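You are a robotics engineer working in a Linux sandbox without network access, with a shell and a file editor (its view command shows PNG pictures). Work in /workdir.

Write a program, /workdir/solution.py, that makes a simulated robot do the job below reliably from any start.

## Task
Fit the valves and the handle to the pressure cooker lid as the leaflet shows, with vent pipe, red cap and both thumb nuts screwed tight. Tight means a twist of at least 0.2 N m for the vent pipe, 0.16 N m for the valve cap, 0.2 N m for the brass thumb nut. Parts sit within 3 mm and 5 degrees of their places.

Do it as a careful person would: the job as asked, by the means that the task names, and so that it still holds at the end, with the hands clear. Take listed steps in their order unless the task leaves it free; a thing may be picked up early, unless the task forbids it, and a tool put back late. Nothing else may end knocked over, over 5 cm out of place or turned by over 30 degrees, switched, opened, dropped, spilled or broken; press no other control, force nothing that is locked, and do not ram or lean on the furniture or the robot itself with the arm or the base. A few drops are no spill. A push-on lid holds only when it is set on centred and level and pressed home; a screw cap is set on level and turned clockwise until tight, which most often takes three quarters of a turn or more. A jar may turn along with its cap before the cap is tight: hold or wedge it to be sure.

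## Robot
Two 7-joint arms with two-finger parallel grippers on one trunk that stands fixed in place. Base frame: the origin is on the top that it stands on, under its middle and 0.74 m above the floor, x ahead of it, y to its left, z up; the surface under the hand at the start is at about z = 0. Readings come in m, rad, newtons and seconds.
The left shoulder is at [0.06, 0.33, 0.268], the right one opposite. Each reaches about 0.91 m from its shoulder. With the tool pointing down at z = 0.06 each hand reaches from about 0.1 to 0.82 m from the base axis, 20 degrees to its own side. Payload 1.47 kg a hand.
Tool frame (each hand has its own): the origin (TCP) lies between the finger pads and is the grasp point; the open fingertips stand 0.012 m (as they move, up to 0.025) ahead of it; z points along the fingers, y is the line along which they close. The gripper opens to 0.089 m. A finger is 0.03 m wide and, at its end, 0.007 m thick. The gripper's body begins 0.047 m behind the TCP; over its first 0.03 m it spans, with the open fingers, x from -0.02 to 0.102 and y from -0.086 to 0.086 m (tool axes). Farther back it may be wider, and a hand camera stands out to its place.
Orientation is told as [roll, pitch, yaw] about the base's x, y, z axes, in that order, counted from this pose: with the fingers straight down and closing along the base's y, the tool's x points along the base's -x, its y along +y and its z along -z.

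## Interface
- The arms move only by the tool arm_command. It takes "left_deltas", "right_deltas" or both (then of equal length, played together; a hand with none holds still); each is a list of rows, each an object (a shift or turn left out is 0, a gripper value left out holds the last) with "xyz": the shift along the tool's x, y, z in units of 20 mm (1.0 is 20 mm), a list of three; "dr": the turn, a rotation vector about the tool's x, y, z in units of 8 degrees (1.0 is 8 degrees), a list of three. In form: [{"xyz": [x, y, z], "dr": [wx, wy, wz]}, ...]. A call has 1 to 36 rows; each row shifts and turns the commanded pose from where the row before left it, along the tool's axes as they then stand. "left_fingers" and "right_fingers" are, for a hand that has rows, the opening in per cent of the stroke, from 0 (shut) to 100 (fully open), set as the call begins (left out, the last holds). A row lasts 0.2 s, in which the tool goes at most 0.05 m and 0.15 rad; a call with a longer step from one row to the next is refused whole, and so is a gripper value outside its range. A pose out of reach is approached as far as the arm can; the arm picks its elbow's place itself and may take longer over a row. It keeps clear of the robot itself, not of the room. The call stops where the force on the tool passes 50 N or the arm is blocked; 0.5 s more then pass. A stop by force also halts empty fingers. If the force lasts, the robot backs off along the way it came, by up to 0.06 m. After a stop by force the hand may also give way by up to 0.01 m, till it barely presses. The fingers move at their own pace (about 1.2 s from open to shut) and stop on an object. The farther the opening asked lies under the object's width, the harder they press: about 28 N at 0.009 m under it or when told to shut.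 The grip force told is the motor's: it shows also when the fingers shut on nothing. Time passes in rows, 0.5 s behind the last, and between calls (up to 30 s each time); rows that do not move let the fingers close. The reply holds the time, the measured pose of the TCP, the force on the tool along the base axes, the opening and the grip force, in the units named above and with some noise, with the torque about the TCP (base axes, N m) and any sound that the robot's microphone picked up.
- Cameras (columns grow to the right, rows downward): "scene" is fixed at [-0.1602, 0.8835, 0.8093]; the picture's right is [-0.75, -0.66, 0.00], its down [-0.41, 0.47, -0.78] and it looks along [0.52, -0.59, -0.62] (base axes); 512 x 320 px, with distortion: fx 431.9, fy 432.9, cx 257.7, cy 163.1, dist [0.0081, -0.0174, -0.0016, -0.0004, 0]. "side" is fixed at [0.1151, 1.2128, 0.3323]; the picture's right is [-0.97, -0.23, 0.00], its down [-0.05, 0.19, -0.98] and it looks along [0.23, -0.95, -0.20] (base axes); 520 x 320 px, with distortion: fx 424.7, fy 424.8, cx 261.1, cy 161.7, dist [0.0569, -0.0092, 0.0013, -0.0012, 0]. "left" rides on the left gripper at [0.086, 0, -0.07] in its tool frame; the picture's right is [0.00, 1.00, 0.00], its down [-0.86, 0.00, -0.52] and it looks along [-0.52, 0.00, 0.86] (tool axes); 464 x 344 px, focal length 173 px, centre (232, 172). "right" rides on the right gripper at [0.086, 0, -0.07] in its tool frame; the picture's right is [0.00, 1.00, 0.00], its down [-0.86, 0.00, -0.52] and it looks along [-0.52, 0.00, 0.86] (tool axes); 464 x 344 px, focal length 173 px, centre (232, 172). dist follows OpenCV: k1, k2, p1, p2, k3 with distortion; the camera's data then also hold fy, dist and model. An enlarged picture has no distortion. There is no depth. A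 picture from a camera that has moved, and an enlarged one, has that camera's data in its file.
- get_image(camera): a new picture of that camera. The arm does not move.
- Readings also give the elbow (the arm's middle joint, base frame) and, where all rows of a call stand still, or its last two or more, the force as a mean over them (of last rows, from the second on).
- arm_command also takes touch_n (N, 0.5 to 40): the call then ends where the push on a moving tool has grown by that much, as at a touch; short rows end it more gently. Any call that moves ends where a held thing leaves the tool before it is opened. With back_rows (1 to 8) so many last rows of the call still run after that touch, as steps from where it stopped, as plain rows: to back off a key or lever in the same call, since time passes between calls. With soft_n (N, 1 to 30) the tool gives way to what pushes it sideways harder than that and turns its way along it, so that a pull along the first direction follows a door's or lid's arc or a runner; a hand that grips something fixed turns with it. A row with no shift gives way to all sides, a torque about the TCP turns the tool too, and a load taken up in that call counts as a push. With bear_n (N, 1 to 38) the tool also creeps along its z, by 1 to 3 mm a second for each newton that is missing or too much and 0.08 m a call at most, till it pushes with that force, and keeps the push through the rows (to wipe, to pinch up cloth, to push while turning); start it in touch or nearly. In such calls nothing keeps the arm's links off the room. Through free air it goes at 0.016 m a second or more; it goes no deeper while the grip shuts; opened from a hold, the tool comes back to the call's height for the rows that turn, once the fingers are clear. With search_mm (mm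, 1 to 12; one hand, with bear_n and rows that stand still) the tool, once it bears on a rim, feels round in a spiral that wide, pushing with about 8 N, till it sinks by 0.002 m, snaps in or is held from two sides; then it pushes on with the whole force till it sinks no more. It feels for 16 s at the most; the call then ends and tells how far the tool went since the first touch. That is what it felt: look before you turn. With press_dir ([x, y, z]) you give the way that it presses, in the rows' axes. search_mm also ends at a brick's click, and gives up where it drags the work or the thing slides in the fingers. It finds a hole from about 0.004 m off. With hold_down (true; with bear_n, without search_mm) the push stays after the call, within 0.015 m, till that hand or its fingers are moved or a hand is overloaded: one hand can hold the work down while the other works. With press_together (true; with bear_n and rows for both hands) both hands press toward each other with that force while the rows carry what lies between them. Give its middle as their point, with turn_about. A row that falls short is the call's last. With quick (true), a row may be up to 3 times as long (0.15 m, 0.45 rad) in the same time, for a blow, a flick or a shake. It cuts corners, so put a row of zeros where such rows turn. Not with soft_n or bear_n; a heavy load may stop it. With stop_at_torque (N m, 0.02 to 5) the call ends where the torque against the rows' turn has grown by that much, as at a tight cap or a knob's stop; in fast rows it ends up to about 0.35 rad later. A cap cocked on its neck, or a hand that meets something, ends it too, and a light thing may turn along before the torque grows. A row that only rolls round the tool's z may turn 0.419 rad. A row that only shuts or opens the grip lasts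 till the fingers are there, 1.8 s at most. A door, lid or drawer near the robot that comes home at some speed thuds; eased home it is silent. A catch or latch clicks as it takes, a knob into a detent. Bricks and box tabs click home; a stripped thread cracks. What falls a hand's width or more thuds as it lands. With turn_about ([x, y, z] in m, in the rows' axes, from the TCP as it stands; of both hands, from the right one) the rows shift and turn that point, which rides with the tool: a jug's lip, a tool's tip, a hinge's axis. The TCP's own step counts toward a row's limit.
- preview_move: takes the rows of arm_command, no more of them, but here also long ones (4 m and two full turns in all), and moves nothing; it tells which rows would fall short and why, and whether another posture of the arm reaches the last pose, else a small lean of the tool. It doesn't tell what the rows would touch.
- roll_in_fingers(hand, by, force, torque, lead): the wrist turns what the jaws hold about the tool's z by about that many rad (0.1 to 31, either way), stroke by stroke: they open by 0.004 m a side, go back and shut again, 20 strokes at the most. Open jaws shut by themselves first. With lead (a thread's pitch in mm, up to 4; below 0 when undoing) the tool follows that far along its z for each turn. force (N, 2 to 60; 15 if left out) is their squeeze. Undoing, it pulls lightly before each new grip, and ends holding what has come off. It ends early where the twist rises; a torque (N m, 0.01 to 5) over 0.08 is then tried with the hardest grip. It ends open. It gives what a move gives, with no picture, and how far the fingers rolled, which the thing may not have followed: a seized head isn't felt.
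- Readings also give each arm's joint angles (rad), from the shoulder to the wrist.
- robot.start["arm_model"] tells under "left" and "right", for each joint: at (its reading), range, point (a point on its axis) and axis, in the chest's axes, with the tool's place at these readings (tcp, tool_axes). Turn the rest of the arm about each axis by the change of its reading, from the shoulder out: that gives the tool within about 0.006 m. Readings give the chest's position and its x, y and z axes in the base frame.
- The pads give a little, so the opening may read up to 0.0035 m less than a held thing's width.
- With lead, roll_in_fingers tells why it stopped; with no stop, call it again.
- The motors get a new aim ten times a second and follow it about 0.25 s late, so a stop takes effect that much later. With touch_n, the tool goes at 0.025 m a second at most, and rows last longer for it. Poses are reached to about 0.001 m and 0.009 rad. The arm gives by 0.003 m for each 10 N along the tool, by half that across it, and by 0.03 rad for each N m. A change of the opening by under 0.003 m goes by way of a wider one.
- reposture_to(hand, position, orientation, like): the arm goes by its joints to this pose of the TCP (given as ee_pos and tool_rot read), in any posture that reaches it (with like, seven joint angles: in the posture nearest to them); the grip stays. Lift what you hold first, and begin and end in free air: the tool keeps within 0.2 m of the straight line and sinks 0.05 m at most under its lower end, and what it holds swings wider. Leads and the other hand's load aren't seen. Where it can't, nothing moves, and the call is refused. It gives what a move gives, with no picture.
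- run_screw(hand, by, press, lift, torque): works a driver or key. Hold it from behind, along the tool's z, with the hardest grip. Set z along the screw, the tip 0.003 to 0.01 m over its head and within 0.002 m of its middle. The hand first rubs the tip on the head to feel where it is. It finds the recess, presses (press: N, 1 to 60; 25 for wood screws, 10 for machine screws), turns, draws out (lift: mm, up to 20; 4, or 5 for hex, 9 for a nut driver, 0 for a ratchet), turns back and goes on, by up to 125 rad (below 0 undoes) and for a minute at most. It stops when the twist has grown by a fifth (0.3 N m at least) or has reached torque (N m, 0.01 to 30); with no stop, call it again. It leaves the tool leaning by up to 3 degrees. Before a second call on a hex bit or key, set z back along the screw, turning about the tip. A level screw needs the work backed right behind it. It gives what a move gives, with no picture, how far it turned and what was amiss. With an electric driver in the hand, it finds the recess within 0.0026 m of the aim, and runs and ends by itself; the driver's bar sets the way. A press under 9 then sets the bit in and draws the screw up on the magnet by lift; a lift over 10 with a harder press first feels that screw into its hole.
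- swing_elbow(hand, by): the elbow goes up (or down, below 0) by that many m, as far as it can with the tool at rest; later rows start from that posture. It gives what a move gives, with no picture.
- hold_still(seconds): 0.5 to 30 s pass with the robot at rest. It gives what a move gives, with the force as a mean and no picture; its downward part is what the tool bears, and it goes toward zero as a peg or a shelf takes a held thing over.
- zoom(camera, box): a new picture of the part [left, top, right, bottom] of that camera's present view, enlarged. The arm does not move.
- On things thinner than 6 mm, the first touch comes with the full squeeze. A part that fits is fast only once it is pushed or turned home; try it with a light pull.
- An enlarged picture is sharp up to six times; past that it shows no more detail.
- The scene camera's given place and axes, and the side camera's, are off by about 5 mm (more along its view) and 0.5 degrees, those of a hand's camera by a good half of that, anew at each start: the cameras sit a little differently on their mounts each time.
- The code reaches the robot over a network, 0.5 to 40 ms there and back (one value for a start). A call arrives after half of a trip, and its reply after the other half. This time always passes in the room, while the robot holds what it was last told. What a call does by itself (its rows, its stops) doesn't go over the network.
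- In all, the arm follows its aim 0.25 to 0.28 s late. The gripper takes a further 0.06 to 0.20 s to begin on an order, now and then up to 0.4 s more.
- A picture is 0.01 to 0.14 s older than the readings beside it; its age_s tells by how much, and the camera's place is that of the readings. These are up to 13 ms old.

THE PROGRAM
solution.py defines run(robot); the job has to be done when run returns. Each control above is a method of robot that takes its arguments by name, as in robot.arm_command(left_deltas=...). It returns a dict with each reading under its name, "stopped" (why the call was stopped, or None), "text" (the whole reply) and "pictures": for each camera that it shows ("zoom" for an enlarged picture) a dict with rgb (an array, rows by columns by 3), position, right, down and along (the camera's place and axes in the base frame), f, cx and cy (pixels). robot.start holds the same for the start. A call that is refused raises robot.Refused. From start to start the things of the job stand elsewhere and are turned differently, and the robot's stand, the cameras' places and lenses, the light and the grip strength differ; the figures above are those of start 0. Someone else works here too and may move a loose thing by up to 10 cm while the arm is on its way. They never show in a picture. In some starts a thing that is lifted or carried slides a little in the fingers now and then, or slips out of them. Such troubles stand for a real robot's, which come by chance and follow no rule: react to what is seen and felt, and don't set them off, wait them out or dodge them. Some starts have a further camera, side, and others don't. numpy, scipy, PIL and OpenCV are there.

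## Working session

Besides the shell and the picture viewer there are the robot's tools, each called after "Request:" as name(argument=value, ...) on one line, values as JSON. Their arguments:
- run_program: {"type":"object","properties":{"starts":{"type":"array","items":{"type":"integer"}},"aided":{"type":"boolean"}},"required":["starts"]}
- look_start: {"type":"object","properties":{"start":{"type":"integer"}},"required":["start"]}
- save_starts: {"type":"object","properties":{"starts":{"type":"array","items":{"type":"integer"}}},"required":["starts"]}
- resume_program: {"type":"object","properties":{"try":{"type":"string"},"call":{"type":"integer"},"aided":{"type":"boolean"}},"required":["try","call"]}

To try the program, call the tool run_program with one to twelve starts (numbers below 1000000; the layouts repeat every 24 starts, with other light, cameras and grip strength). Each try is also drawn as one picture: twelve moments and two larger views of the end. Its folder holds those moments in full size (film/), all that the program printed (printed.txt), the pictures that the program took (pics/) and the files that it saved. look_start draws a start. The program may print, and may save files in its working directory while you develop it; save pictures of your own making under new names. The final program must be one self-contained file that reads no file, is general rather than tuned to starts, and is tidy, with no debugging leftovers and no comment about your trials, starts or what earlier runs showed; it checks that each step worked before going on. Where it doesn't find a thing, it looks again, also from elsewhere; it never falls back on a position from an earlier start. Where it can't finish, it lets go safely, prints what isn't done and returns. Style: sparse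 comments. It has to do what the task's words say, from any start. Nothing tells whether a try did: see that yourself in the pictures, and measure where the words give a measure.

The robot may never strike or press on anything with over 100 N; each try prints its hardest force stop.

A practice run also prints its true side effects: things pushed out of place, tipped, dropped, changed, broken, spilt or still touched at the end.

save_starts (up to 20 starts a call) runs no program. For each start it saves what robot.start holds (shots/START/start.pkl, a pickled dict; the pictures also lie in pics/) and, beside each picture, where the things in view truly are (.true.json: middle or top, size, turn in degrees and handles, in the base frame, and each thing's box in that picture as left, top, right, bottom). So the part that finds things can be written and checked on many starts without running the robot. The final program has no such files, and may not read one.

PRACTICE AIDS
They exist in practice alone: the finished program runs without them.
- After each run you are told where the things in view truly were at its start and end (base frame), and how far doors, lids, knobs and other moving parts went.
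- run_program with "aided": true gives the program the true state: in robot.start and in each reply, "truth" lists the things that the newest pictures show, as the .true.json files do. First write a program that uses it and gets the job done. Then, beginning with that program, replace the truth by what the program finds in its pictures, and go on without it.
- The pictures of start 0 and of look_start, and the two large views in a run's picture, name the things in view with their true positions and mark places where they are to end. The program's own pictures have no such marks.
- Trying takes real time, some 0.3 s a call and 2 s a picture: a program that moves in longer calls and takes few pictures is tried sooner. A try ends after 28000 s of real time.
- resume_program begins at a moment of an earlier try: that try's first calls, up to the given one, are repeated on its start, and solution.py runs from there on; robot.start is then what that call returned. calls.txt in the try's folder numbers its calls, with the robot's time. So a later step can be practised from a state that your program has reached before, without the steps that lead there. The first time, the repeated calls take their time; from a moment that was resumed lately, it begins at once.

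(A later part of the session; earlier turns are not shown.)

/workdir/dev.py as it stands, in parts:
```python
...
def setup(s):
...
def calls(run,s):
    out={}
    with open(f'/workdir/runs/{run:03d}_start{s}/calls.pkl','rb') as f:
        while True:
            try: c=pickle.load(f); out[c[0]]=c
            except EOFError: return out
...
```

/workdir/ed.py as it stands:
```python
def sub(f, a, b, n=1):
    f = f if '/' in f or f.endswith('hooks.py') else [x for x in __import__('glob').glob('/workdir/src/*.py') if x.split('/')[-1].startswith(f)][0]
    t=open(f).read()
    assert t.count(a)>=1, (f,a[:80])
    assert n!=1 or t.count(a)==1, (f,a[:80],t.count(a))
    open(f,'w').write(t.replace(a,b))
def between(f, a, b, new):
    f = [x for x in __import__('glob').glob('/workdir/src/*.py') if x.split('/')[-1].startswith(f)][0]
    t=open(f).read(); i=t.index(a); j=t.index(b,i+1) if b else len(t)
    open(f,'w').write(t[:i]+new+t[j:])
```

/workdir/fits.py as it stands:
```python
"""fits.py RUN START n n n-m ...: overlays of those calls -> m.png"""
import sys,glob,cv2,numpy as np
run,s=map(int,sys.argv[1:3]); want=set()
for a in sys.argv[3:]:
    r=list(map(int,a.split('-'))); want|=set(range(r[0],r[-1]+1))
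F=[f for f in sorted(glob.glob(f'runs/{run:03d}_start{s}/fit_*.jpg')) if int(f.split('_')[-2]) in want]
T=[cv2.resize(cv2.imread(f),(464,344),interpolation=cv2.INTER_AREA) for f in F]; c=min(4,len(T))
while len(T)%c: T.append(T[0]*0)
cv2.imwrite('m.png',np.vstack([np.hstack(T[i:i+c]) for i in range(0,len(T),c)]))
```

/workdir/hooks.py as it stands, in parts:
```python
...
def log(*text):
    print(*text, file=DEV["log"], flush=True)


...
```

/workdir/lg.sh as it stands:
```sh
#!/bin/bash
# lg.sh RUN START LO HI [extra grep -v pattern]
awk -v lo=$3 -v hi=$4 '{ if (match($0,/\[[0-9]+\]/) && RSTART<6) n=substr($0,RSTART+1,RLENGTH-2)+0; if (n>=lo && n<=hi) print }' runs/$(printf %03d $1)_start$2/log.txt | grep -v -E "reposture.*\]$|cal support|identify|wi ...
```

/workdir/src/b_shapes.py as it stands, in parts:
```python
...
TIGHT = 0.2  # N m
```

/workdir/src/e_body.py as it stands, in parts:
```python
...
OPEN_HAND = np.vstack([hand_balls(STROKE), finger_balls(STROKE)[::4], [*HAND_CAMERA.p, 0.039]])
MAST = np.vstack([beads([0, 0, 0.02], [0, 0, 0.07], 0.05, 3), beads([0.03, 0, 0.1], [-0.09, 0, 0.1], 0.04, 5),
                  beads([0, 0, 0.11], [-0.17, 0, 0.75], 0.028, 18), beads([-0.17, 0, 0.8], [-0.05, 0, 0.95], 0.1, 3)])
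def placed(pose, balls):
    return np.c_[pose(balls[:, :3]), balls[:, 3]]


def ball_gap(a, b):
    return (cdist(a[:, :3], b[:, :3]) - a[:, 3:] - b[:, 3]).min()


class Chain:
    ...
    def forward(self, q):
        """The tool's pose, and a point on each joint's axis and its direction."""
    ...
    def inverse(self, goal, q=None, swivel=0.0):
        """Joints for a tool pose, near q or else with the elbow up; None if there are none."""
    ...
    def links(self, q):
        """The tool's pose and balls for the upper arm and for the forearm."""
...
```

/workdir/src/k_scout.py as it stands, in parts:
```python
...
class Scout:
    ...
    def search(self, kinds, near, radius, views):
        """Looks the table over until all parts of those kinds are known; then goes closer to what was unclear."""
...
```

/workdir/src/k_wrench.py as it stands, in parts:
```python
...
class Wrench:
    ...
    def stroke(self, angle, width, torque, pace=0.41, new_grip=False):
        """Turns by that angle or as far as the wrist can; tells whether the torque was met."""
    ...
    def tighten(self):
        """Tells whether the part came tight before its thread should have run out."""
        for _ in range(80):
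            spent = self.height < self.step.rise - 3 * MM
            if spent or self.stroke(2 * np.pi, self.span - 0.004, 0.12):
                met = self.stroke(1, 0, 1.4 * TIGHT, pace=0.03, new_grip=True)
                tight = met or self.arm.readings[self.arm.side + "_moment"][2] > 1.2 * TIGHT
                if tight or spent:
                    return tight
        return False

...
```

```bash
cd /workdir && python3 - <<'EOF'
from ed import *
sub('k_w','''                met = self.stroke(1, 0, 1.4 * TIGHT, pace=0.03, new_grip=True)
                tight = met or self.arm.readings[self.arm.side + "_moment"][2] > 1.2 * TIGHT
''','''                tight = any(self.stroke(1, 0, more * TIGHT, pace=0.03, new_grip=True) for more in (1.4, 1.1))
''')
EOF
grep -h REFUSED runs/021_*/log.txt | wc -l; for s in 17 22 1 3 12 5 15 19 0 9 7 23; do grep -H REFUSED runs/021_start$s/log.txt | sed -E 's/runs.021_start//; s/.log.txt//; s/it found no way there; nothing moved/NOWAY/; s/ +/ /g; s/([0-9])\.[0-9]{2}([] ].{0,22}\] q)/\1\2/g' | cut -c1-330 | awk '{k=$2; if(!(k in seen)){seen[k]=1; print}}'; done | head -40
```

```text
36
17: [416] REFUSED left NOWAY from=[244 -54.72 99.03] q=[ 1.47 0.35 0.02 2.12 -0.81 1.27 2.52] to=[244 -24.02 100.81] q=[ 1.03 -0.13 0. 2.68 -2.13 0.18 -0.82] w=13 other=[-2.01 -0.14 -0.08 2.27 -0.01 1. 1.42] gaps=[ 79. 121. 146. 118. 299. 158. 50. 880. 50. 43. 90. 262. 81. 139. 30. 78. 246.]
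17: [799] REFUSED right NOWAY from=[ 411 -348.07 174.91] q=[-0.09 -0.33 0.04 2.53 0.02 0.94 2.47] to=[ 272.3 -118 359.98] q=[ 0.79 -0.6 0. 2.2 0. 1.54 1.6 ] w=39 other=[ 1.05 -0.2 -0. 1.87 0. 1.46 1.6 ] gaps=[319. 358. 248. 285. 485. 266. 103. 880. 336. 369. 255. 300. 270. 191. 316. 237. -56.]
17: [800] REFUSED right NOWAY from=[ 431 -187.07 266.11] q=[ 0.32 -0.26 0.04 2.2 0.01 1.2 2.03] to=[357 -33.21 359.99] q=[ 0.79 -0.19 0. 1.87 0. 1.47 1.6 ] w=39 other=[ 1.05 -0.2 -0. 1.87 0. 1.46 1.6 ] gaps=[199. 278. 273. 278. 463. 332. 102. 282. 336. 369. 150. 180. 341. 299. 316. 132. -71.]
22: [10] REFUSED left NOWAY from=[232.4 271 289.76] q=[ 0.32 -1.08 0. 2.63 0. 1.59 -2. ] to=[155 250.11 229.41] q=[ 0.7 -1.43 0. 2.89 0. 1.68 0.97] w=89 other=[ 0.53 -0.19 -0.01 1.87 0. 1.47 -1.6 ] gaps=[327. 441. 138. 273. 511. 103. 34. 880. 217. 250. 313. 434. 221. 0. 197. 329. 272.]
5: [282] REFUSED left NOWAY from=[ 329 -124.06 100.37] q=[0.78 0.48 0.01 1.85 0.75 1.13 0.87] to=[ 332 -127.96 98.45] q=[ 0.73 0.47 0. 1.96 1.04 1.09 -2.32] w=28 other=[-0.02 -0.79 0.01 2.13 0.01 1.81 -1.61] gaps=[219. 106. 113. 254. 382. 290. 94. 880. 71. 58. 46. 206. 250. 238. 50. 42. 206.]
15: [554] REFUSED right NOWAY from=[ 380 -328.5 404.05] q=[ 0. -0.49 0. 2. 0. 1.64 0.11] to=[ 250 -439.9 419.99] q=[-0.52 -0.79 0. 2.12 -0. 1.81 0.11] w=32 other=[ 1.36 0.72 0.02 1.29 -0.01 1.13 0.6 ] gaps=[403. 650. 229. 161. 502. 280. 100. 880. 395. 428. 603. 528. 447. 175. 375. 585. -49.]
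15: [580] REFUSED right NOWAY from=[ 476 -275.06 359.48] q=[ 0.13 -0.19 0.01 1.87 0. 1.47 -0.12] to=[ 423 -539.89 359.99] q=[-0.52 -0.19 0. 1.87 -0. 1.47 -0.12] w=32 other=[ 1.36 0.72 0.03 1.3 -0.02 1.12 0.61] gaps=[398. 619. 273. 250. 544. 331. 102. 103. 335. 368. 517. 340. 631. 321. 315. 499. -48.]
0: [283] REFUSED left NOWAY from=[476 274.93 359.48] q=[ 0.13 -0.19 0. 1.87 0. 1.47 0.35] to=[423 539.97 359.99] q=[-0.52 -0.19 0. 1.87 -0. 1.47 0.35] w=32 other=[ 1.33 0.67 0.05 1.42 -0.04 1.05 -0.45] gaps=[322. 384. 273. 250. 544. 332. 102. 880. 335. 368. 284. 289. 627. 323. 315. 266. -30.]
0: [284] REFUSED left NOWAY from=[423 246.73 260.98] q=[-0.02 -0.35 0.26 2.28 -0. 1.21 0.24] to=[357.9 413 350.17] q=[-0.4 -0.57 0.13 2.2 -0. 1.51 0.29] w=32 other=[ 1.33 0.67 0.05 1.42 -0.04 1.05 -0.45] gaps=[382. 424. 251. 203. 526. 265. 103. 177. 324. 356. 314. 337. 488. 221. 304. 314. -20.]
0: [285] REFUSED left NOWAY from=[423 246.63 419.98] q=[-0.02 -0.31 0.24 1.79 -0.02 1.66 0.22] to=[382.7 423 393.62] q=[-0.4 -0.45 0.12 1.99 -0.01 1.6 0.28] w=32 other=[ 1.33 0.67 0.05 1.42 -0.04 1.05 -0.45] gaps=[358. 425. 260. 225. 532. 307. 104. 89. 367. 400. 314. 312. 518. 266. 348. 314. -20.]
0: [310] REFUSED left NOWAY from=[424 121.03 360.3 ] q=[ 0.5 -0.19 0.02 1.87 0. 1.47 0.13] to=[465 438.68 359.99] q=[-0.26 -0.19 0. 1.87 -0. 1.47 0.13] w=32 other=[ 1.36 0.68 0.01 1.45 -0.01 1.01 1.13] gaps=[280. 342. 273. 256. 552. 332. 102. 138. 335. 368. 220. 223. 589. 321. 315. 228. -31.]
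0: [311] REFUSED left NOWAY from=[381 329.53 404.3 ] q=[-0.01 -0.49 0.01 2. 0. 1.64 0.13] to=[250 439.97 419.99] q=[-0.52 -0.79 0. 2.12 -0. 1.81 0.13] w=32 other=[ 1.36 0.68 0.01 1.45 -0.01 1.01 1.13] gaps=[429. 559. 229. 161. 502. 280. 100. 98. 395. 428. 448. 411. 447. 174. 375. 442. -44.]
23: [410] REFUSED left NOWAY from=[403 202.26 233.28] q=[ 0.61 -0.35 -0.29 2.37 0. 1.13 -0.04] to=[356 33.13 359.99] q=[ 0.79 -0.19 0. 1.87 -0. 1.47 0.14] w=89 other=[ 0.75 -0.19 0.03 1.87 0. 1.46 1.23] gaps=[ 67. 278. 273. 278. 463. 332. 102. 880. 348. 381. 126. 172. 336. 321. 328. 108. -69.]
23: [412] REFUSED right NOWAY from=[194 -87.15 217.71] q=[ 0.99 -0.38 0.06 2.42 0.02 1.42 0.61] to=[ 78 -237.67 100.83] q=[ 1.34 -0.56 0. 2.96 0.02 1.38 0.02] w=33 other=[ 0.53 -0.19 -0.01 1.87 0. 1.47 0.14] gaps=[448. 323. 156. 111. 323. 87. 62. 880. 58. 83. 286. 441. 86. 9. 39. 349. 242.]
23: [525] REFUSED right NOWAY from=[ 259 -286.24 127.67] q=[ 0.22 -0.42 -0.02 2.73 0.01 1.25 -0.46] to=[ 78.1 -237 100.83] q=[ 1.34 -0.56 0. 2.96 0.02 1.38 0.02] w=33 other=[ 0.52 -0.19 0.01 1.87 0. 1.46 0.15] gaps=[448. 323. 156. 111. 323. 87. 62. 880. 58. 83. 286. 441. 86. 9. 39. 349. 241.]
23: [539] REFUSED left NOWAY from=[ 129 -164.88 99.27] q=[ 1.39 0.27 0.04 2.1 -0.01 0.78 0.13] to=[356 33.13 200. ] q=[ 0.79 -0.13 0. 2.27 -0. 1. 0.13] w=89 other=[ 0.76 -0.19 0.02 1.87 0. 1.47 -0.71] gaps=[ 77. 120. 275. 279. 389. 254. 92. 880. 188. 221. 49. 172. 257. 284. 168. 31. -94.]
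23: [540] REFUSED left NOWAY from=[212 7.42 150.97] q=[ 1.2 -0.27 -0.07 2.56 -0.02 0.85 0.11] to=[356 33.13 359.99] q=[ 0.79 -0.19 0. 1.87 -0. 1.47 0.13] w=89 other=[ 0.76 -0.19 0.02 1.87 0. 1.47 -0.71] gaps=[ 67. 278. 273. 278. 463. 332. 102. 342. 348. 381. 127. 172. 335. 321. 328. 109. -76.]
23: [576] REFUSED left NOWAY from=[314 88.78 87.17] q=[ 1.82 -0.17 -1.15 2.56 0.01 0.76 -0.82] to=[356 33.14 359.99] q=[ 0.79 -0.19 0. 1.87 -0. 1.47 -0.18] w=89 other=[ 0.78 -0.19 0.01 1.86 0. 1.47 0.7 ] gaps=[ 67. 278. 273. 278. 463. 332. 102. 189. 348. 381. 125. 173. 320. 321. 328. 107. -69.]
23: [579] REFUSED right NOWAY from=[173 -76.5 222.47] q=[ 0.82 -0.41 0.27 2.41 0.12 1.44 0.25] to=[ 78 -237.68 100.87] q=[ 0.89 -0.63 0.5 2.95 0.23 1.41 -0.21] w=42 other=[ 0.51 -0.2 0.01 1.87 0. 1.46 -0.18] gaps=[448. 323. 156. 111. 323. 80. 38. 380. 59. 83. 286. 441. 86. 10. 40. 348. 233.]
23: [602] REFUSED right NOWAY from=[ 78 -237.4 169.57] q=[ 1.46 -0.74 0.04 2.84 -0.03 1.67 -0.09] to=[ 77 -237.33 100.83] q=[ 1.49 -0.57 0. 2.96 -0.05 1.38 -0.05] w=42 other=[ 0.52 -0.19 0. 1.86 -0. 1.47 0.09] gaps=[417. 342. 156. 78. 314. 89. 68. 38. 59. 83. 301. 408. 69. 8. 40. 344. 235.]
23: [607] REFUSED right NOWAY from=[ 78 -237.1 339.87] q=[ 1.42 -0.78 0.05 2.37 -0.04 2.17 -0.14] to=[270 33.84 359.99] q=[ 1.05 -0.19 0. 1.87 -0. 1.47 -0.09] w=42 other=[ 1.07 0.78 0. 0.83 -0. 1.53 0.81] gaps=[ 277. 296. 273. 248. 380. 332. 102. 962. 336. 369. 169. 218. 253. 257. 316. 183. -109.]
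23: [611] REFUSED left NOWAY from=[513 93.34 306.17] q=[ 1.15 0.11 -0.68 1.72 -0.01 1.3 -1.03] to=[268 5.37 331.96] q=[ 1.53 -0.33 -0.53 2.03 -0.01 1.44 -0.76] w=89 other=[ 0.79 -0.57 0. 2.64 0. 1.07 -0.09] gaps=[ 60. 242. 267. 298. 409. 303. 102. 629. 312. 344. 193. 256. 230. 250. 292. 175. -50.]
23: [663] REFUSED right NOWAY from=[ 246 -256.96 187.75] q=[ 0.08 -0.59 0.29 2.64 0.09 1.46 -0.47] to=[ 77 -237.43 170. ] q=[ 0.98 -0.83 0.5 2.83 0.16 1.69 -0.39] w=42 other=[ 0.51 -0.13 0.01 2.27 0. 1. -0.17] gaps=[417. 375. 224. 92. 323. 111. 21. 163. 128. 152. 334. 408. 89. 8. 109. 377. 241.]
```

```bash
cd /workdir && cat t5.py | head -40; W=200 ./lg.sh 21 0 259 283 | grep -v "^ truth" | tail -14; grep -n "^   \[27[0-9]\]\|^   \[28[01]\]" runs/021_start0/log.txt | cut -c1-400 | grep -v "\]$" | tail -4
```

```text
exec(open('/workdir/dev.py').read())
import re
def calls(path):
    f=open(path,'rb'); out=[]
    while True:
        try: out.append(pickle.load(f))
        except Exception: return out
def parts(arm,q0,q1,qo):
    o=np.vstack([*arm.other.chain.links(qo)[1:]]); op=placed(arm.other.chain.forward(qo)[0],OPEN_HAND)
    res={}
    for q in np.linspace(q0,q1,15):
        pose,up,fo=arm.chain.links(q); h=placed(pose,OPEN_HAND)
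        for k,v in dict(cam_col=ball_gap(h[:4],arm.other.chain.column),hand_col=ball_gap(h[4:],arm.other.chain.column),cam_own=ball_gap(h[:4],arm.chain.column),hand_own=ball_gap(h[4:],arm.chain.column),
                        cam_o=ball_gap(h[:4],o),hand_o=ball_gap(h[4:],o),link_o=ball_gap(np.vstack([up,fo]),o),hand_hand=ball_gap(np.vstack([h,fo]),op),mast=ball_gap(np.vstack([h,fo]),MAST)).items():
            res[k]=min(res.get(k,1),v)
    return res
rows=[]
for d in sys.argv[1:]:
    s=int(d.split('start')[1])%24; room,arms=setup(s); A={a.side:a for a in arms}
    prev=None
    for n,side,control,args,r in (calls(d+'/calls.pkl') if os.path.exists(d+'/calls.pkl') else []):
        if control=='reposture_to' and prev is not None:
            a=A[side]; q0=np.array(prev[side+'_joint angles']); q1=np.array(r[side+'_joint angles'])
            if np.abs(q1-q0).max()>0.1:
                p=parts(a,q0,q1,np.array(r[a.other.side+'_joint angles']))
                rows.append((d,n,p,np.abs(q1-np.array(args['like'])).max()))
        prev=r
    for l in open(d+'/log.txt'):
        m=re.search(r'REFUSED (\w+).*? q=\[([^]]*)\].*? q=\[([^]]*)\].*other=\[([^]]*)\]',l)
        if m:
            q0,q1,qo=(np.array(m.group(i).split(),float) for i in (2,3,4))
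            print('REFUSED',d,l[:7],{k:round(v*1000) for k,v in parts(A[m.group(1)],q0,q1,qo).items() if v<0.08})
for k in rows[0][2]:
    print(k,[(round(r[2][k]*1000),r[0][5:],r[1]) for r in sorted(rows,key=lambda r:r[2][k])[:6]])
print(len(rows), sorted([(round(r[3],2),r[0][5:],r[1]) for r in rows])[-5:])
 [276] take cap support=0.8 d=[ 0.57 -0.86 0. ] p=[185.77 290.41 15.5 ]
 [277] t=425 r {} p=[184.06 291.98 56.77] w=43.5 F=[0.3, 0.2, -0.1]
 [278] t=426 r {} p=[185.96 290.08 58.57] w=43.5 F=[0.6, 0.3, 0.3]
 [279] t=428 r {'touch_n': 4} p=[186.56 291.58 45.57] w=43.5 F=[0.1, -0.7, -0.3] right hand out of reach, approached as far as the arm can: row 5 (row 5: the arm would meet the robot's body; short by 
 [280] t=428 r {} p=[186.56 291.48 45.67] w=43.5 F=[-0.5, -0.3, 0.3] right hand out of reach, approached as far as the arm can: row 1 (row 1: the arm would meet the robot's body; short by 0.013 m and 
 [281] t=429 r {} p=[186.56 291.48 45.67] w=43.5 F=[-1.4, -0.8, 0.0] right hand out of reach, approached as far as the arm can: row 1 (row 1: the arm would meet the robot's body; short by 0.009 m and 
 [281] SETBACK why=the right hand does not get where it is sent
 [282] t=431 r {} p=[187.46 291.48 115.57] w=43.5 F=[0.0, 0.3, 0.6]
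 [283] REFUSED left it found no way there; nothing moved from=[476.63 274.93 359.48] q=[ 0.13 -0.19 0. 1.87 0. 1.47 0.35] to=[423.75 539.97 359.99] q=[-0.52 -0.19 0. 1.87 -0. 1.47 0.35] w=32 other=[ 1
 [283] x=
 [283] REFUSED left it found no way there; nothing moved from=[476.63 274.93 359.48] q=[ 0.13 -0.19 0. 1.87 0. 1.47 0.35] to=[250.55 439.97 419.99] q=[-0.52 -0.79 0. 2.12 -0. 1.81 0.35] w=32 other=[ 1
 [283] x=
 [283] REFUSED left it found no way there; nothing moved from=[476.63 274.93 359.48] q=[ 0.13 -0.19 0. 1.87 0. 1.47 0.35] to=[423.76 539.97 200. ] q=[-0.52 -0.13 0. 2.27 -0. 1. 0.35] w=32 other=[ 1.33
 [283] x=
312:   [279] t=428 r arm_comma {'touch_n': 4} p=[186.56 291.58  45.57] w=43.5 F=[0.1, -0.7, -0.3] M=[0.0, -0.02, -0.01] right hand out of reach, approached as far as the arm can: row 5 (row 5: the arm would meet the robot's body; short by 0.004 m and 0.0 rad)
313:   [280] t=428 r arm_comma {} p=[186.56 291.48  45.67] w=43.5 F=[-0.5, -0.3, 0.3] M=[-0.04, -0.01, 0.03] right hand out of reach, approached as far as the arm can: row 1 (row 1: the arm would meet the robot's body; short by 0.013 m and 0.0 rad)
314:   [281] t=429 r arm_comma {} p=[186.56 291.48  45.67] w=43.5 F=[-1.4, -0.8, 0.0] M=[-0.03, -0.01, -0.03] right hand out of reach, approached as far as the arm can: row 1 (row 1: the arm would meet the robot's body; short by 0.009 m and 0.0 rad)
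```

```bash
cd /workdir && grep -E "SETBACK|=====|SLID|screwed" runs/021_start15/log.txt | cut -c1-170; W=230 ./lg.sh 21 15 485 520 | grep -v "^ truth" | tail -22
```

```text
 [73] ===== step=washer real=232
 [89] SETBACK why=the fingers did not close on the washer
 [107] SETBACK why=the fingers did not close on the washer
 [175] ===== step=vent pipe real=484
 [214] screwed tight=True start=7.5 end=2.5
 [222] ===== step=plunger real=606
 [255] ===== step=cap real=664
 [294] screwed tight=True start=6.0 end=1.49
 [302] ===== step=handle real=803
 [317] SETBACK why=the handle is not where it was
 [401] ===== step=first thumb nut real=1173
 [457] screwed tight=True start=13.0 end=6.22
 [465] SETBACK why=the first thumb nut is not home
 [474] ===== step=second thumb nut real=1522
 [497] SETBACK why=the left hand does not get where it is sent
 [518] SETBACK why=no clear way for the left arm
 [531] SETBACK why=no clear way for the left arm
 [552] SETBACK why=the left hand does not get where it is sent
 [554] SETBACK why=the right arm can't make way
 [578] SETBACK why=the left hand does not get where it is sent
 [580] SETBACK why=the right arm can't make way
 [501] t=878 l reposture {} p=[280.04 346.35 232.72] w=41.6 F=[0.2, -0.5, 0.5] stops so far: 1, the hardest at 50 N
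 [502] t=880 l reposture {} p=[200.84 470.85 250.22] w=41.6 F=[-0.9, 0.1, -0.2] stops so far: 1, the hardest at 50 N
 [503] t=883 r reposture {} p=[ 423.61 -181.58 256.82] w=31.9 F=[0.4, -0.2, 0.6] stops so far: 1, the hardest at 50 N
 [504] t=884 r hold_stil {} p=[ 423.61 -181.68 256.72] w=31.9 F=[-0.9, 0.1, -0.8] stops so far: 1, the hardest at 50 N
 [505] lid rim=0.92 support=0.91 p=[ 393.79 -189.69 0. ] yaw=133.59
 [506] t=904 r reposture {} p=[ 466.77 -439.7 360.35] w=31.9 F=[0.9, 0.5, -0.1] stops so far: 1, the hardest at 50 N
 [507] t=906 l reposture {} p=[309.34 267.15 158.32] w=41.6 F=[0.6, 0.4, -0.2] stops so far: 1, the hardest at 50 N
 [508] t=908 l reposture {} p=[311.44 132.75 254.42] w=41.6 F=[-1.2, 0.4, 0.1] stops so far: 1, the hardest at 50 N
 [509] t=909 l reposture {} p=[273.54 29.75 280.02] w=41.6 F=[-1.1, -0.4, -0.3] stops so far: 1, the hardest at 50 N
 [510] t=910 l reposture {} p=[ 227.74 -146.25 338.92] w=41.6 F=[0.6, -0.7, 0.3] stops so far: 1, the hardest at 50 N
 [511] t=912 l reposture {} p=[ 273.64 -288.95 99.92] w=41.6 F=[-0.5, 0.0, 0.2] stops so far: 1, the hardest at 50 N
 [512] t=913 l hold_stil {} p=[ 273.34 -289.05 99.62] w=41.6 F=[0.6, 0.4, 0.1] stops so far: 1, the hardest at 50 N
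 [514] t=915 l reposture {} p=[ 256.89 -253.95 99.18] w=41.6 F=[-0.1, -0.4, -1.3] stops so far: 1, the hardest at 50 N
 [515] t=916 l hold_stil {} p=[ 257.09 -254.15 99.58] w=41.6 F=[-0.1, -0.2, 0.3] stops so far: 1, the hardest at 50 N
 [516] examine nut merit=1.12 d=[-0.1 -0.52 0. ] axis=[-0. -0. 1.] views=2
 [516] examine 
 [516] plan side=left cost=3.02 place=direct
 [517] t=921 r reposture {} p=[ 466.47 -221.3 359.65] w=31.9 F=[0.6, 0.5, -0.8] stops so far: 1, the hardest at 50 N
 [518] t=923 r reposture {} p=[358.77 -33.4 359.95] w=31.9 F=[-0.2, -0.3, 0.8] stops so far: 1, the hardest at 50 N
 [518] SETBACK why=no clear way for the left arm
 [519] t=935 r reposture {} p=[ 466.27 -220.6 359.65] w=31.9 F=[-0.2, -0.3, -0.1] stops so far: 1, the hardest at 50 N
 [520] t=936 r reposture {} p=[ 466.37 -438.6 359.75] w=31.9 F=[-0.2, 0.1, 0.4] stops so far: 1, the hardest at 50 N
```

```bash
cd /workdir && grep -n "the hardest at 50" runs/021_start15/log.txt | head -1 | cut -c1-500; W=260 ./lg.sh 21 15 76 108 | grep -v "reposture" | sed 's/ stops so far.*//' | tail -48
```

```text
94:   [106] t=162 r arm_comma {'right_fingers': 0.0} p=[ 559.35 -411.32   36.31] w=0.2 F=[-0.3, 0.3, 1.6] M=[0.02, 0.02, 0.01] stops so far: 1, the hardest at 50 N stopped in row 1 (right hand): the force on the tool passed its limit at 50 N (the readings are from after the stop); the commanded pose is now the measured one
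 [79] examine washer merit=1.28 d=[-2.35 3.11 0. ] axis=[0. 0. 1.] views=2
 [79] examine 
 [79] plan side=right cost=0.6 place=direct
 [80] t=118 r {'right_fingers': 46.4} p=[ 528.94 -474.06 108.74] w=40.9 F=[0.5, -0.8, -0.2]
 [82] t=123 r {'touch_n': 5} p=[ 546.24 -380.96 53.54] w=40.9 F=[-0.6, -0.5, 0.0]
 [84] take washer support=0.96 d=[ 0.34 -0.09 -0. ] p=[ 546.25 -380.87 17.9 ]
 [85] t=125 r {} p=[ 545.56 -381.37 46.08] w=40.9 F=[-0.6, -0.7, 1.4]
 [86] t=125 r {} p=[ 546.56 -381.07 46.28] w=40.9 F=[-0.8, -0.1, 0.4]
 [87] t=126 r {'touch_n': 4} p=[ 546.26 -380.67 43.08] w=40.9 F=[-0.5, -0.1, 0.3]
 truth {'e washer': ([548, -390, 18], 0)}
 [88] t=128 r {'right_fingers': 0.0} p=[ 546.66 -380.67 44.28] w=0.1 F=[-0.1, 0.6, 3.3]
 truth {'e washer': ([550, -402, 10], 0)}
 [89] t=129 r {'right_fingers': 46.4} p=[ 546.36 -380.37 42.58] w=41.7 F=[0.1, -0.3, -0.3]
 [89] SETBACK why=the fingers did not close on the washer
 [90] t=130 r {} p=[ 545.36 -380.37 111.98] w=41.7 F=[-1.0, 0.3, -0.4]
 [93] lid rim=0.93 support=0.87 p=[ 409.18 -181.62 0. ] yaw=139.31
 [99] examine washer merit=1.26 d=[ 3.87 -21.47 -8. ] axis=[0. 0. 1.] views=2
 [99] examine 
 [99] plan side=right cost=0.06 place=[ 0.38 -0.42 0. ]
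 [101] t=158 r {'touch_n': 5} p=[ 558.85 -411.26 44.51] w=41.7 F=[0.2, 0.2, 0.1]
 [103] take washer support=0.9 d=[0.2 0. 0. ] p=[ 550.33 -402.34 9.9 ]
 [104] t=160 r {} p=[ 559.35 -410.42 38.71] w=41.7 F=[-0.9, 0.6, 0.2]
 [105] t=160 r {'touch_n': 4} p=[ 559.35 -411.42 34.61] w=41.7 F=[-0.3, 0.3, 0.5]
 truth {'e washer': ([557, -396, 10], 0), 'ts board': ([552, -433, 10], 0)}
 [106] t=162 r {'right_fingers': 0.0} p=[ 559.35 -411.32 36.31] w=0.2 F=[-0.3, 0.3, 1.6]
 truth {'e washer': ([564, -390, 10], 0)}
 [107] t=164 r {'right_fingers': 46.4} p=[ 559.35 -411.62 35.91] w=41.1 F=[1.0, 0.2, -0.3]
 [107] SETBACK why=the fingers did not close on the washer
 [108] t=165 r {} p=[ 558.95 -412.32 105.41] w=41.1 F=[-0.4, -0.4, 0.2]
```

```bash
cd /workdir && W=200 ./lg.sh 21 3 78 112 | grep -v "reposture" | tail -32; python3 fits.py 21 15 84 99 103; cp m.png m1.png; python3 fits.py 21 3 76-110; python3 -c "
import cv2,numpy as np
a=cv2.imread('m1.png'); b=cv2.imread('m.png'); cv2.imwrite('m.png',np.vstack([a,b[:344]]))"
```

```text
 [79] examine washer merit=1.29 d=[-1.67 5.95 -0.28] axis=[0. 0. 1.] views=2
 [79] examine 
 [79] plan side=right cost=0.6 place=direct
 [80] t=112 r {'right_fingers': 46.4} p=[ 495.08 -511.39 108.19] w=41.3 F=[0.3, -0.7, 0.6]
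 [82] t=116 r {'touch_n': 5} p=[ 502.18 -415.29 51.49] w=41.3 F=[-0.1, -0.1, -0.1]
 [84] take washer support=0.93 d=[0.59 0.12 0. ] p=[ 501.75 -413.64 17.62]
 [85] t=118 r {} p=[ 501.33 -413.39 46.74] w=41.3 F=[0.5, 0.0, -0.5]
 [86] t=119 r {'touch_n': 4} p=[ 502.23 -413.39 42.84] w=41.3 F=[-0.9, -0.3, -0.6]
 truth {'e washer': ([504, -408, 19], 4), 'ts board': ([517, -464, 10], 0)}
 [87] t=121 r {'right_fingers': 0.0} p=[ 503.03 -415.29 46.74] w=12.7 F=[-0.7, -0.7, 4.0]
 truth {'e washer': ([509, -390, 16], 36)}
 [88] t=122 r {'right_fingers': 46.4} p=[ 502.03 -412.69 42.74] w=41.5 F=[0.6, 0.4, 2.0]
 [88] SETBACK why=the fingers did not close on the washer
 truth {'e washer': ([515, -376, 6], 21)}
 [89] t=124 r {} p=[ 501.63 -413.09 112.14] w=41.0 F=[-0.5, 0.4, -0.6]
 [92] lid rim=0.91 support=0.89 p=[ 446.62 -175.16 0. ] yaw=135.23
 [98] examine washer merit=0.06 d=[11.6 11.03 0.28] axis=[-0. -0. 1.] views=2
 [98] examine 
 [98] SETBACK why=the washer is not where it was
 [102] lid rim=0.98 support=0.88 p=[ 445.42 -174.69 0. ] yaw=135.1
 [107] board support=0.37 p=[ 538.33 -440.2 -0. ] yaw=-41.32
```

View /workdir/m.png

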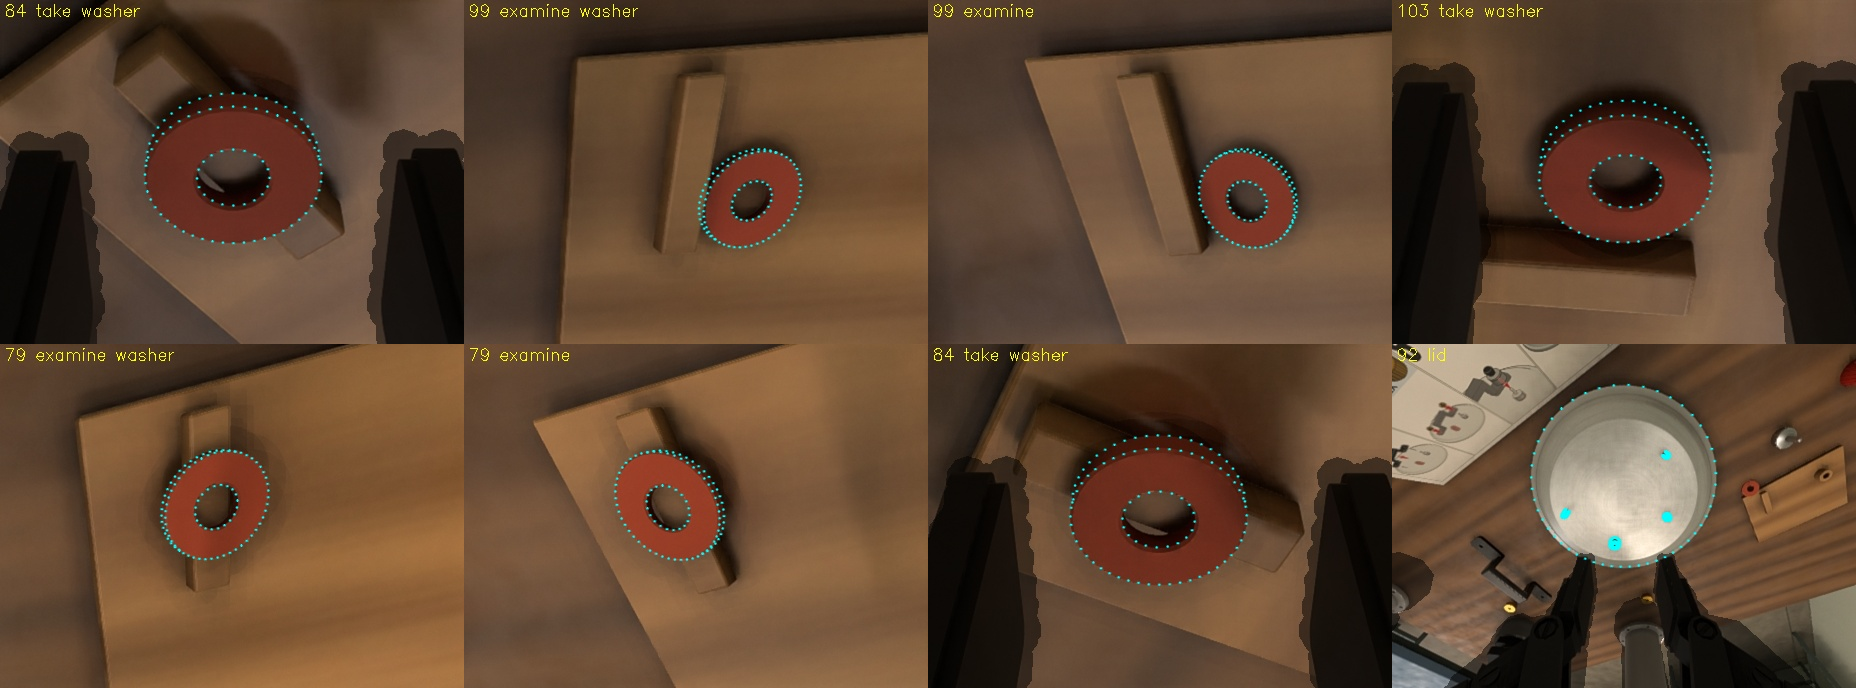

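```bash
cd /workdir && cat > t7.py <<'EOF'
from dev import *
import re
def parts(arm,q,qo):
    _,ou,of=arm.other.chain.links(qo); pose,up,fo=arm.chain.links(q); h=placed(pose,OPEN_HAND)
    mine=dict(cam=np.vstack([h[:4],h[-1:]]),wrist=np.vstack([h[4:10],fo[9:]]),fingers=h[10:-1],fore=fo[:9])
    theirs=dict(ocol=arm.other.chain.column,obend=ou[:3],oup=ou[3:],ofore=of,col=arm.chain.column,bend=up[:3],mast=MAST)
    return {a+'-'+b:ball_gap(x,y) for a,x in mine.items() for b,y in theirs.items() if (a,b) not in [('fore','bend'),('fore','col')]}
ok=[]
for d in sorted(glob.glob('runs/021_*'))+sorted(glob.glob('runs/022_*')):
    run,s=map(int,re.findall(r'\d+',d)); room,arms=setup(s%24); A={a.side:a for a in arms}; C=calls(run,s); L=open(d+'/log.txt').read()
    bad={int(n) for n in re.findall(r'\[(\d+)\] t=.*would meet',L)}
    for n,(k,side,ctl,arg,r) in C.items():
        if ctl in('arm_command','reposture_to'):
            a=A[side]; p=parts(a,np.array(r[side+'_joint angles']),np.array(r[a.other.side+'_joint angles']))
            if n in bad: print('MEET',s,n,{k:round(v*1000) for k,v in p.items() if v<0.06})
            elif not bad&set(range(n-2,n+3)): ok.append((s,n,p))
    for l in L.split('\n'):
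        m=re.search(r'REFUSED (\w+).*? q=\[([^]]*)\].*? q=\[([^]]*)\].*other=\[([^]]*)\]',l)
        if m:
            q0,q1,qo=(np.array(m.group(i).split(),float) for i in (2,3,4)); p=parts(A[m.group(1)],q1,qo)
            if min(p.values())>0 and min(p.values())<0.06: print('REF',s,l[:7],{k:round(v*1000) for k,v in p.items() if v<0.06})
for k in ok[0][2]:
    seen={}
    for s,n,p in sorted(ok,key=lambda r:r[2][k]): seen.setdefault(s,(round(p[k]*1000),s,n))
    v=[x for x in list(seen.values())[:5] if x[0]<70]
    if v: print(k,v)
EOF
python3 t7.py
```

```text
MEET 0 279 {'cam-ocol': 24, 'wrist-ocol': 35, 'fingers-ocol': 14}
MEET 0 280 {'cam-ocol': 24, 'wrist-ocol': 35, 'fingers-ocol': 14}
MEET 0 281 {'cam-ocol': 24, 'wrist-ocol': 35, 'fingers-ocol': 14}
MEET 15 490 {'wrist-ocol': 27, 'wrist-obend': 57, 'fingers-ocol': 12}
MEET 15 493 {'wrist-ocol': 27, 'wrist-obend': 57, 'fingers-ocol': 12}
MEET 15 494 {'wrist-ocol': 27, 'wrist-obend': 57, 'fingers-ocol': 12}
MEET 15 495 {'wrist-ocol': 27, 'wrist-obend': 57, 'fingers-ocol': 12}
MEET 15 496 {'wrist-ocol': 27, 'wrist-obend': 57, 'fingers-ocol': 12}
MEET 15 497 {'wrist-ocol': 27, 'wrist-obend': 57, 'fingers-ocol': 12}
MEET 15 545 {'wrist-ocol': 27, 'wrist-obend': 55, 'fingers-ocol': 11}
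MEET 15 548 {'wrist-ocol': 26, 'wrist-obend': 56, 'fingers-ocol': 11}
MEET 15 549 {'wrist-ocol': 26, 'wrist-obend': 57, 'fingers-ocol': 11}
MEET 15 550 {'wrist-ocol': 26, 'wrist-obend': 57, 'fingers-ocol': 11}
MEET 15 551 {'wrist-ocol': 26, 'wrist-obend': 57, 'fingers-ocol': 11}
MEET 15 552 {'wrist-ocol': 26, 'wrist-obend': 57, 'fingers-ocol': 11}
MEET 15 571 {'wrist-ocol': 27, 'fingers-ocol': 13}
MEET 15 574 {'wrist-ocol': 27, 'fingers-ocol': 13}
MEET 15 575 {'wrist-ocol': 27, 'fingers-ocol': 13}
MEET 15 576 {'wrist-ocol': 27, 'fingers-ocol': 13}
MEET 15 577 {'wrist-ocol': 27, 'fingers-ocol': 13}
MEET 15 578 {'wrist-ocol': 27, 'fingers-ocol': 13}
REF 15  [554]  {'wrist-ofore': 20, 'fingers-ofore': 45}
REF 22  [10] R {'wrist-col': 35, 'wrist-bend': 34, 'fingers-col': 11, 'fingers-bend': 55}
MEET 23 436 {'cam-mast': 59, 'wrist-col': 30, 'fingers-col': 31}
REF 23  [412]  {'wrist-col': 28, 'fingers-col': 32}
REF 23  [525]  {'wrist-col': 28, 'fingers-col': 32}
REF 23  [579]  {'wrist-col': 30, 'wrist-bend': 38, 'fingers-col': 35}
REF 23  [602]  {'cam-mast': 58, 'wrist-col': 29, 'fingers-col': 30}
REF 23  [663]  {'wrist-col': 31, 'wrist-bend': 22, 'fingers-col': 32, 'fingers-bend': 32}
MEET 5 595 {'wrist-ocol': 24, 'fingers-ocol': 42}
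cam-ocol [(10, 22, 151), (13, 1, 291), (17, 5, 156), (18, 23, 656), (21, 12, 336)]
cam-obend [(18, 23, 518), (20, 12, 250), (22, 17, 10), (28, 5, 256), (33, 7, 248)]
cam-oup [(58, 23, 425), (68, 1, 295)]
cam-ofore [(24, 22, 150), (37, 17, 192), (54, 0, 716), (58, 7, 588), (67, 15, 486)]
cam-col [(67, 5, 563)]
cam-bend [(61, 23, 348)]
cam-mast [(-14, 23, 461), (-11, 3, 357), (-1, 17, 631), (12, 7, 598), (16, 5, 114)]
wrist-ocol [(14, 0, 310), (22, 17, 610), (24, 5, 592), (26, 23, 633), (33, 22, 152)]
wrist-obend [(27, 5, 533), (30, 23, 565), (35, 22, 151), (38, 7, 589), (39, 0, 310)]
wrist-oup [(35, 17, 605), (40, 5, 533), (43, 1, 291), (58, 23, 425), (60, 22, 231)]
wrist-ofore [(-30, 23, 609), (5, 7, 429), (10, 19, 538), (16, 17, 192), (27, 0, 267)]
wrist-col [(29, 23, 433), (36, 19, 11), (46, 17, 35), (48, 22, 196), (51, 7, 513)]
wrist-bend [(46, 17, 35), (51, 23, 433), (54, 22, 188), (57, 7, 485), (58, 19, 11)]
wrist-mast [(4, 19, 113), (5, 22, 580), (7, 5, 130), (7, 7, 347), (10, 3, 369)]
fingers-ocol [(13, 0, 272), (18, 1, 285), (21, 17, 716), (21, 22, 157), (22, 5, 245)]
fingers-obend [(10, 5, 533), (32, 0, 268), (43, 7, 248), (44, 23, 589), (52, 22, 143)]
fingers-ofore [(13, 22, 150), (16, 17, 192), (20, 7, 601), (37, 19, 538), (48, 15, 486)]
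fingers-col [(13, 22, 196), (14, 7, 513), (27, 17, 35), (30, 23, 433), (43, 19, 270)]
fingers-bend [(39, 7, 516), (45, 22, 196), (50, 23, 607), (62, 19, 270), (68, 17, 35)]
fingers-mast [(-16, 3, 375), (-15, 5, 255), (-10, 0, 269), (-9, 7, 600), (-7, 1, 292)]
fore-oup [(54, 1, 291)]
fore-ofore [(16, 7, 582), (19, 23, 609), (27, 19, 538), (49, 1, 291)]
fore-mast [(5, 7, 561), (40, 17, 600), (48, 5, 245), (55, 1, 285), (62, 22, 581)]
```

```bash
cd /workdir && cat > t8.py <<'EOF'
from dev import *
import re
def near(arm,q):
    pose,up,fo=arm.chain.links(q); h=placed(pose,OPEN_HAND); col=np.vstack([arm.chain.column,arm.other.chain.column]); out={}
    for k,b in dict(wrist=h[4:8],plug=h[8:10],link6=fo[9:],knuckle=h[10:24],finger=h[24:-1],cam=np.vstack([h[:4],h[-1:]])).items():
        D=cdist(b[:,:3],col[:,:3])-b[:,3:]-col[:,3]; i,j=np.unravel_index(D.argmin(),D.shape); out[k]=(round(D.min()*1000),int(i),int(j)%13)
    return out
ok=[];done=set()
for d in sorted(glob.glob('runs/021_*'))+sorted(glob.glob('runs/022_*')):
    run,s=map(int,re.findall(r'\d+',d)); room,arms=setup(s%24); A={a.side:a for a in arms}; C=calls(run,s); L=open(d+'/log.txt').read()
    bad={int(n) for n in re.findall(r'\[(\d+)\] t=.*would meet',L)}
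    for n,(k,side,ctl,arg,r) in C.items():
        if ctl in('arm_command','reposture_to'):
            a=A[side]; p=near(a,np.array(r[side+'_joint angles']))
            if n in bad:
                if not bad&set(range(n-4,n)): print('MEET',s,n,{k:v for k,v in p.items() if v[0]<50})
            elif not bad&set(range(n-3,n+4)): ok.append((s,n,p))
    for l in L.split('\n'):
        m=re.search(r'REFUSED (\w+).*? q=\[([^]]*)\].*? q=\[([^]]*)\].*other=\[([^]]*)\]',l)
        if m:
            p=near(A[m.group(1)],np.array(m.group(3).split(),float))
            if min(v[0] for v in p.values())<50: print('REF',s,l[:7],{k:v for k,v in p.items() if v[0]<50})
for k in ok[0][2]:
    seen={}
    for s,n,p in sorted(ok,key=lambda r:r[2][k]): seen.setdefault(s,(p[k],s,n))
    print(k,list(seen.values())[:5])
EOF
python3 t8.py
```

```text
MEET 0 279 {'wrist': (35, 0, 6), 'link6': (39, 2, 10), 'knuckle': (14, 2, 3), 'finger': (30, 5, 2), 'cam': (24, 4, 4)}
MEET 15 490 {'wrist': (28, 2, 10), 'plug': (27, 0, 5), 'link6': (34, 2, 10), 'knuckle': (12, 9, 4), 'finger': (29, 10, 1)}
MEET 15 545 {'wrist': (28, 0, 8), 'plug': (27, 0, 6), 'link6': (46, 2, 10), 'knuckle': (11, 9, 5), 'finger': (27, 10, 3)}
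MEET 15 571 {'wrist': (29, 1, 8), 'plug': (27, 1, 6), 'link6': (34, 2, 10), 'knuckle': (13, 9, 4), 'finger': (29, 10, 1)}
REF 22  [10] R {'plug': (35, 0, 10), 'knuckle': (11, 2, 10), 'finger': (27, 7, 8)}
MEET 23 436 {'plug': (30, 0, 5), 'finger': (31, 0, 1)}
REF 23  [412]  {'plug': (28, 0, 7), 'finger': (32, 14, 3)}
REF 23  [525]  {'plug': (28, 0, 7), 'finger': (32, 14, 3)}
REF 23  [579]  {'plug': (30, 0, 7), 'finger': (35, 14, 3)}
REF 23  [602]  {'plug': (29, 0, 7), 'finger': (30, 0, 3)}
REF 23  [663]  {'plug': (31, 0, 10), 'finger': (32, 0, 6)}
MEET 5 595 {'plug': (24, 0, 6), 'finger': (42, 14, 2)}
wrist [((30, 0, 6), 17, 606), ((32, 0, 8), 0, 310), ((33, 0, 7), 22, 152), ((34, 0, 7), 1, 284), ((66, 0, 8), 23, 633)]
plug [((14, 1, 8), 0, 310), ((22, 1, 5), 17, 610), ((25, 0, 7), 5, 591), ((26, 0, 7), 23, 633), ((36, 0, 10), 19, 11)]
link6 [((33, 2, 10), 17, 610), ((36, 2, 10), 0, 306), ((37, 2, 10), 22, 157), ((39, 2, 10), 1, 285), ((52, 0, 10), 5, 560)]
knuckle [((13, 2, 6), 0, 272), ((13, 2, 8), 22, 196), ((18, 2, 4), 1, 285), ((21, 9, 3), 17, 715), ((31, 7, 2), 5, 245)]
finger [((14, 7, 12), 7, 513), ((22, 16, 11), 5, 245), ((28, 5, 4), 0, 272), ((28, 14, 11), 17, 610), ((28, 17, 11), 22, 157)]
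cam [((10, 4, 3), 22, 157), ((13, 4, 7), 1, 291), ((17, 4, 3), 5, 156), ((18, 4, 6), 23, 572), ((21, 4, 4), 12, 336)]
```

```bash
cd /workdir && cat > t9.py <<'EOF'
from dev import *
import re
ok=[];badp=[]
for d in sorted(glob.glob('runs/021_*'))+sorted(glob.glob('runs/022_*')):
    run,s=map(int,re.findall(r'\d+',d)); room,arms=setup(s%24); A={a.side:a for a in arms}; C=calls(run,s); L=open(d+'/log.txt').read()
    bad={int(n) for n in re.findall(r'\[(\d+)\] t=.*would meet',L)}
    def local(a,q):
        col=np.vstack([a.chain.column[:11],a.other.chain.column[:11]]); return a.chain.forward(q)[0].inverse()(col[:,:3])
    for n,(k,side,ctl,arg,r) in C.items():
        if ctl in('arm_command','reposture_to'):
            P=local(A[side],np.array(r[side+'_joint angles']))
            if n in bad:
                if not bad&set(range(n-4,n)): badp.append((s,n,P))
            elif not bad&set(range(n-3,n+4)) and np.linalg.norm(P-[0,0,-0.07],axis=1).min()<0.2: ok.append((s,n,P))
    for l in L.split('\n'):
        m=re.search(r'\[(\d+)\] REFUSED (\w+).*? q=\[([^]]*)\].*? q=\[([^]]*)\].*other=\[([^]]*)\]',l)
        if m:
            P=local(A[m.group(2)],np.array(m.group(4).split(),float))
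            if np.linalg.norm(P-[0,0,-0.07],axis=1).min()<0.18: badp.append((s,int(m[1]),P))
B=np.array([b[2] for b in badp]); O=np.array([o[2] for o in ok]); res=[]
for x in np.arange(-0.03,0.031,0.005):
  for z in np.arange(-0.12,0.0,0.005):
    for y in (0,0.01,0.02,0.03):
      f=lambda P: np.minimum(*[np.linalg.norm(P-[x,s*y,z],axis=2).min(1) for s in(-1,1)])
      b,o=f(B),f(O); res.append((o.min()-b.max(),x,y,z,b,np.sort(o)[:6]))
for r in sorted(res,key=lambda r:-r[0])[:4]: print(np.round(np.array(r[:4])*1000),np.round(r[4]*1000),np.round(r[5]*1000))
print([b[:2] for b in badp])
EOF
python3 t9.py
```

```text
[ -6.   0.   0. -60.] [132. 126. 125. 126. 126. 129. 127. 127. 130. 129. 130. 133.] [128. 128. 128. 128. 128. 128.]
[ -6.   0.   0. -55.] [132. 126. 125. 126. 125. 126. 124. 124. 127. 126. 128. 132.] [126. 126. 127. 127. 128. 128.]
[ -7.   0.  10. -45.] [124. 118. 117. 118. 117. 119. 119. 119. 121. 120. 120. 126.] [119. 120. 120. 120. 121. 121.]
[ -7.   5.   0. -50.] [129. 129. 128. 129. 128. 127. 126. 126. 128. 127. 128. 134.] [127. 127. 127. 127. 128. 128.]
[(0, 279), (15, 490), (15, 545), (15, 571), (22, 10), (23, 436), (23, 412), (23, 525), (23, 579), (23, 602), (23, 663), (5, 595)]
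```

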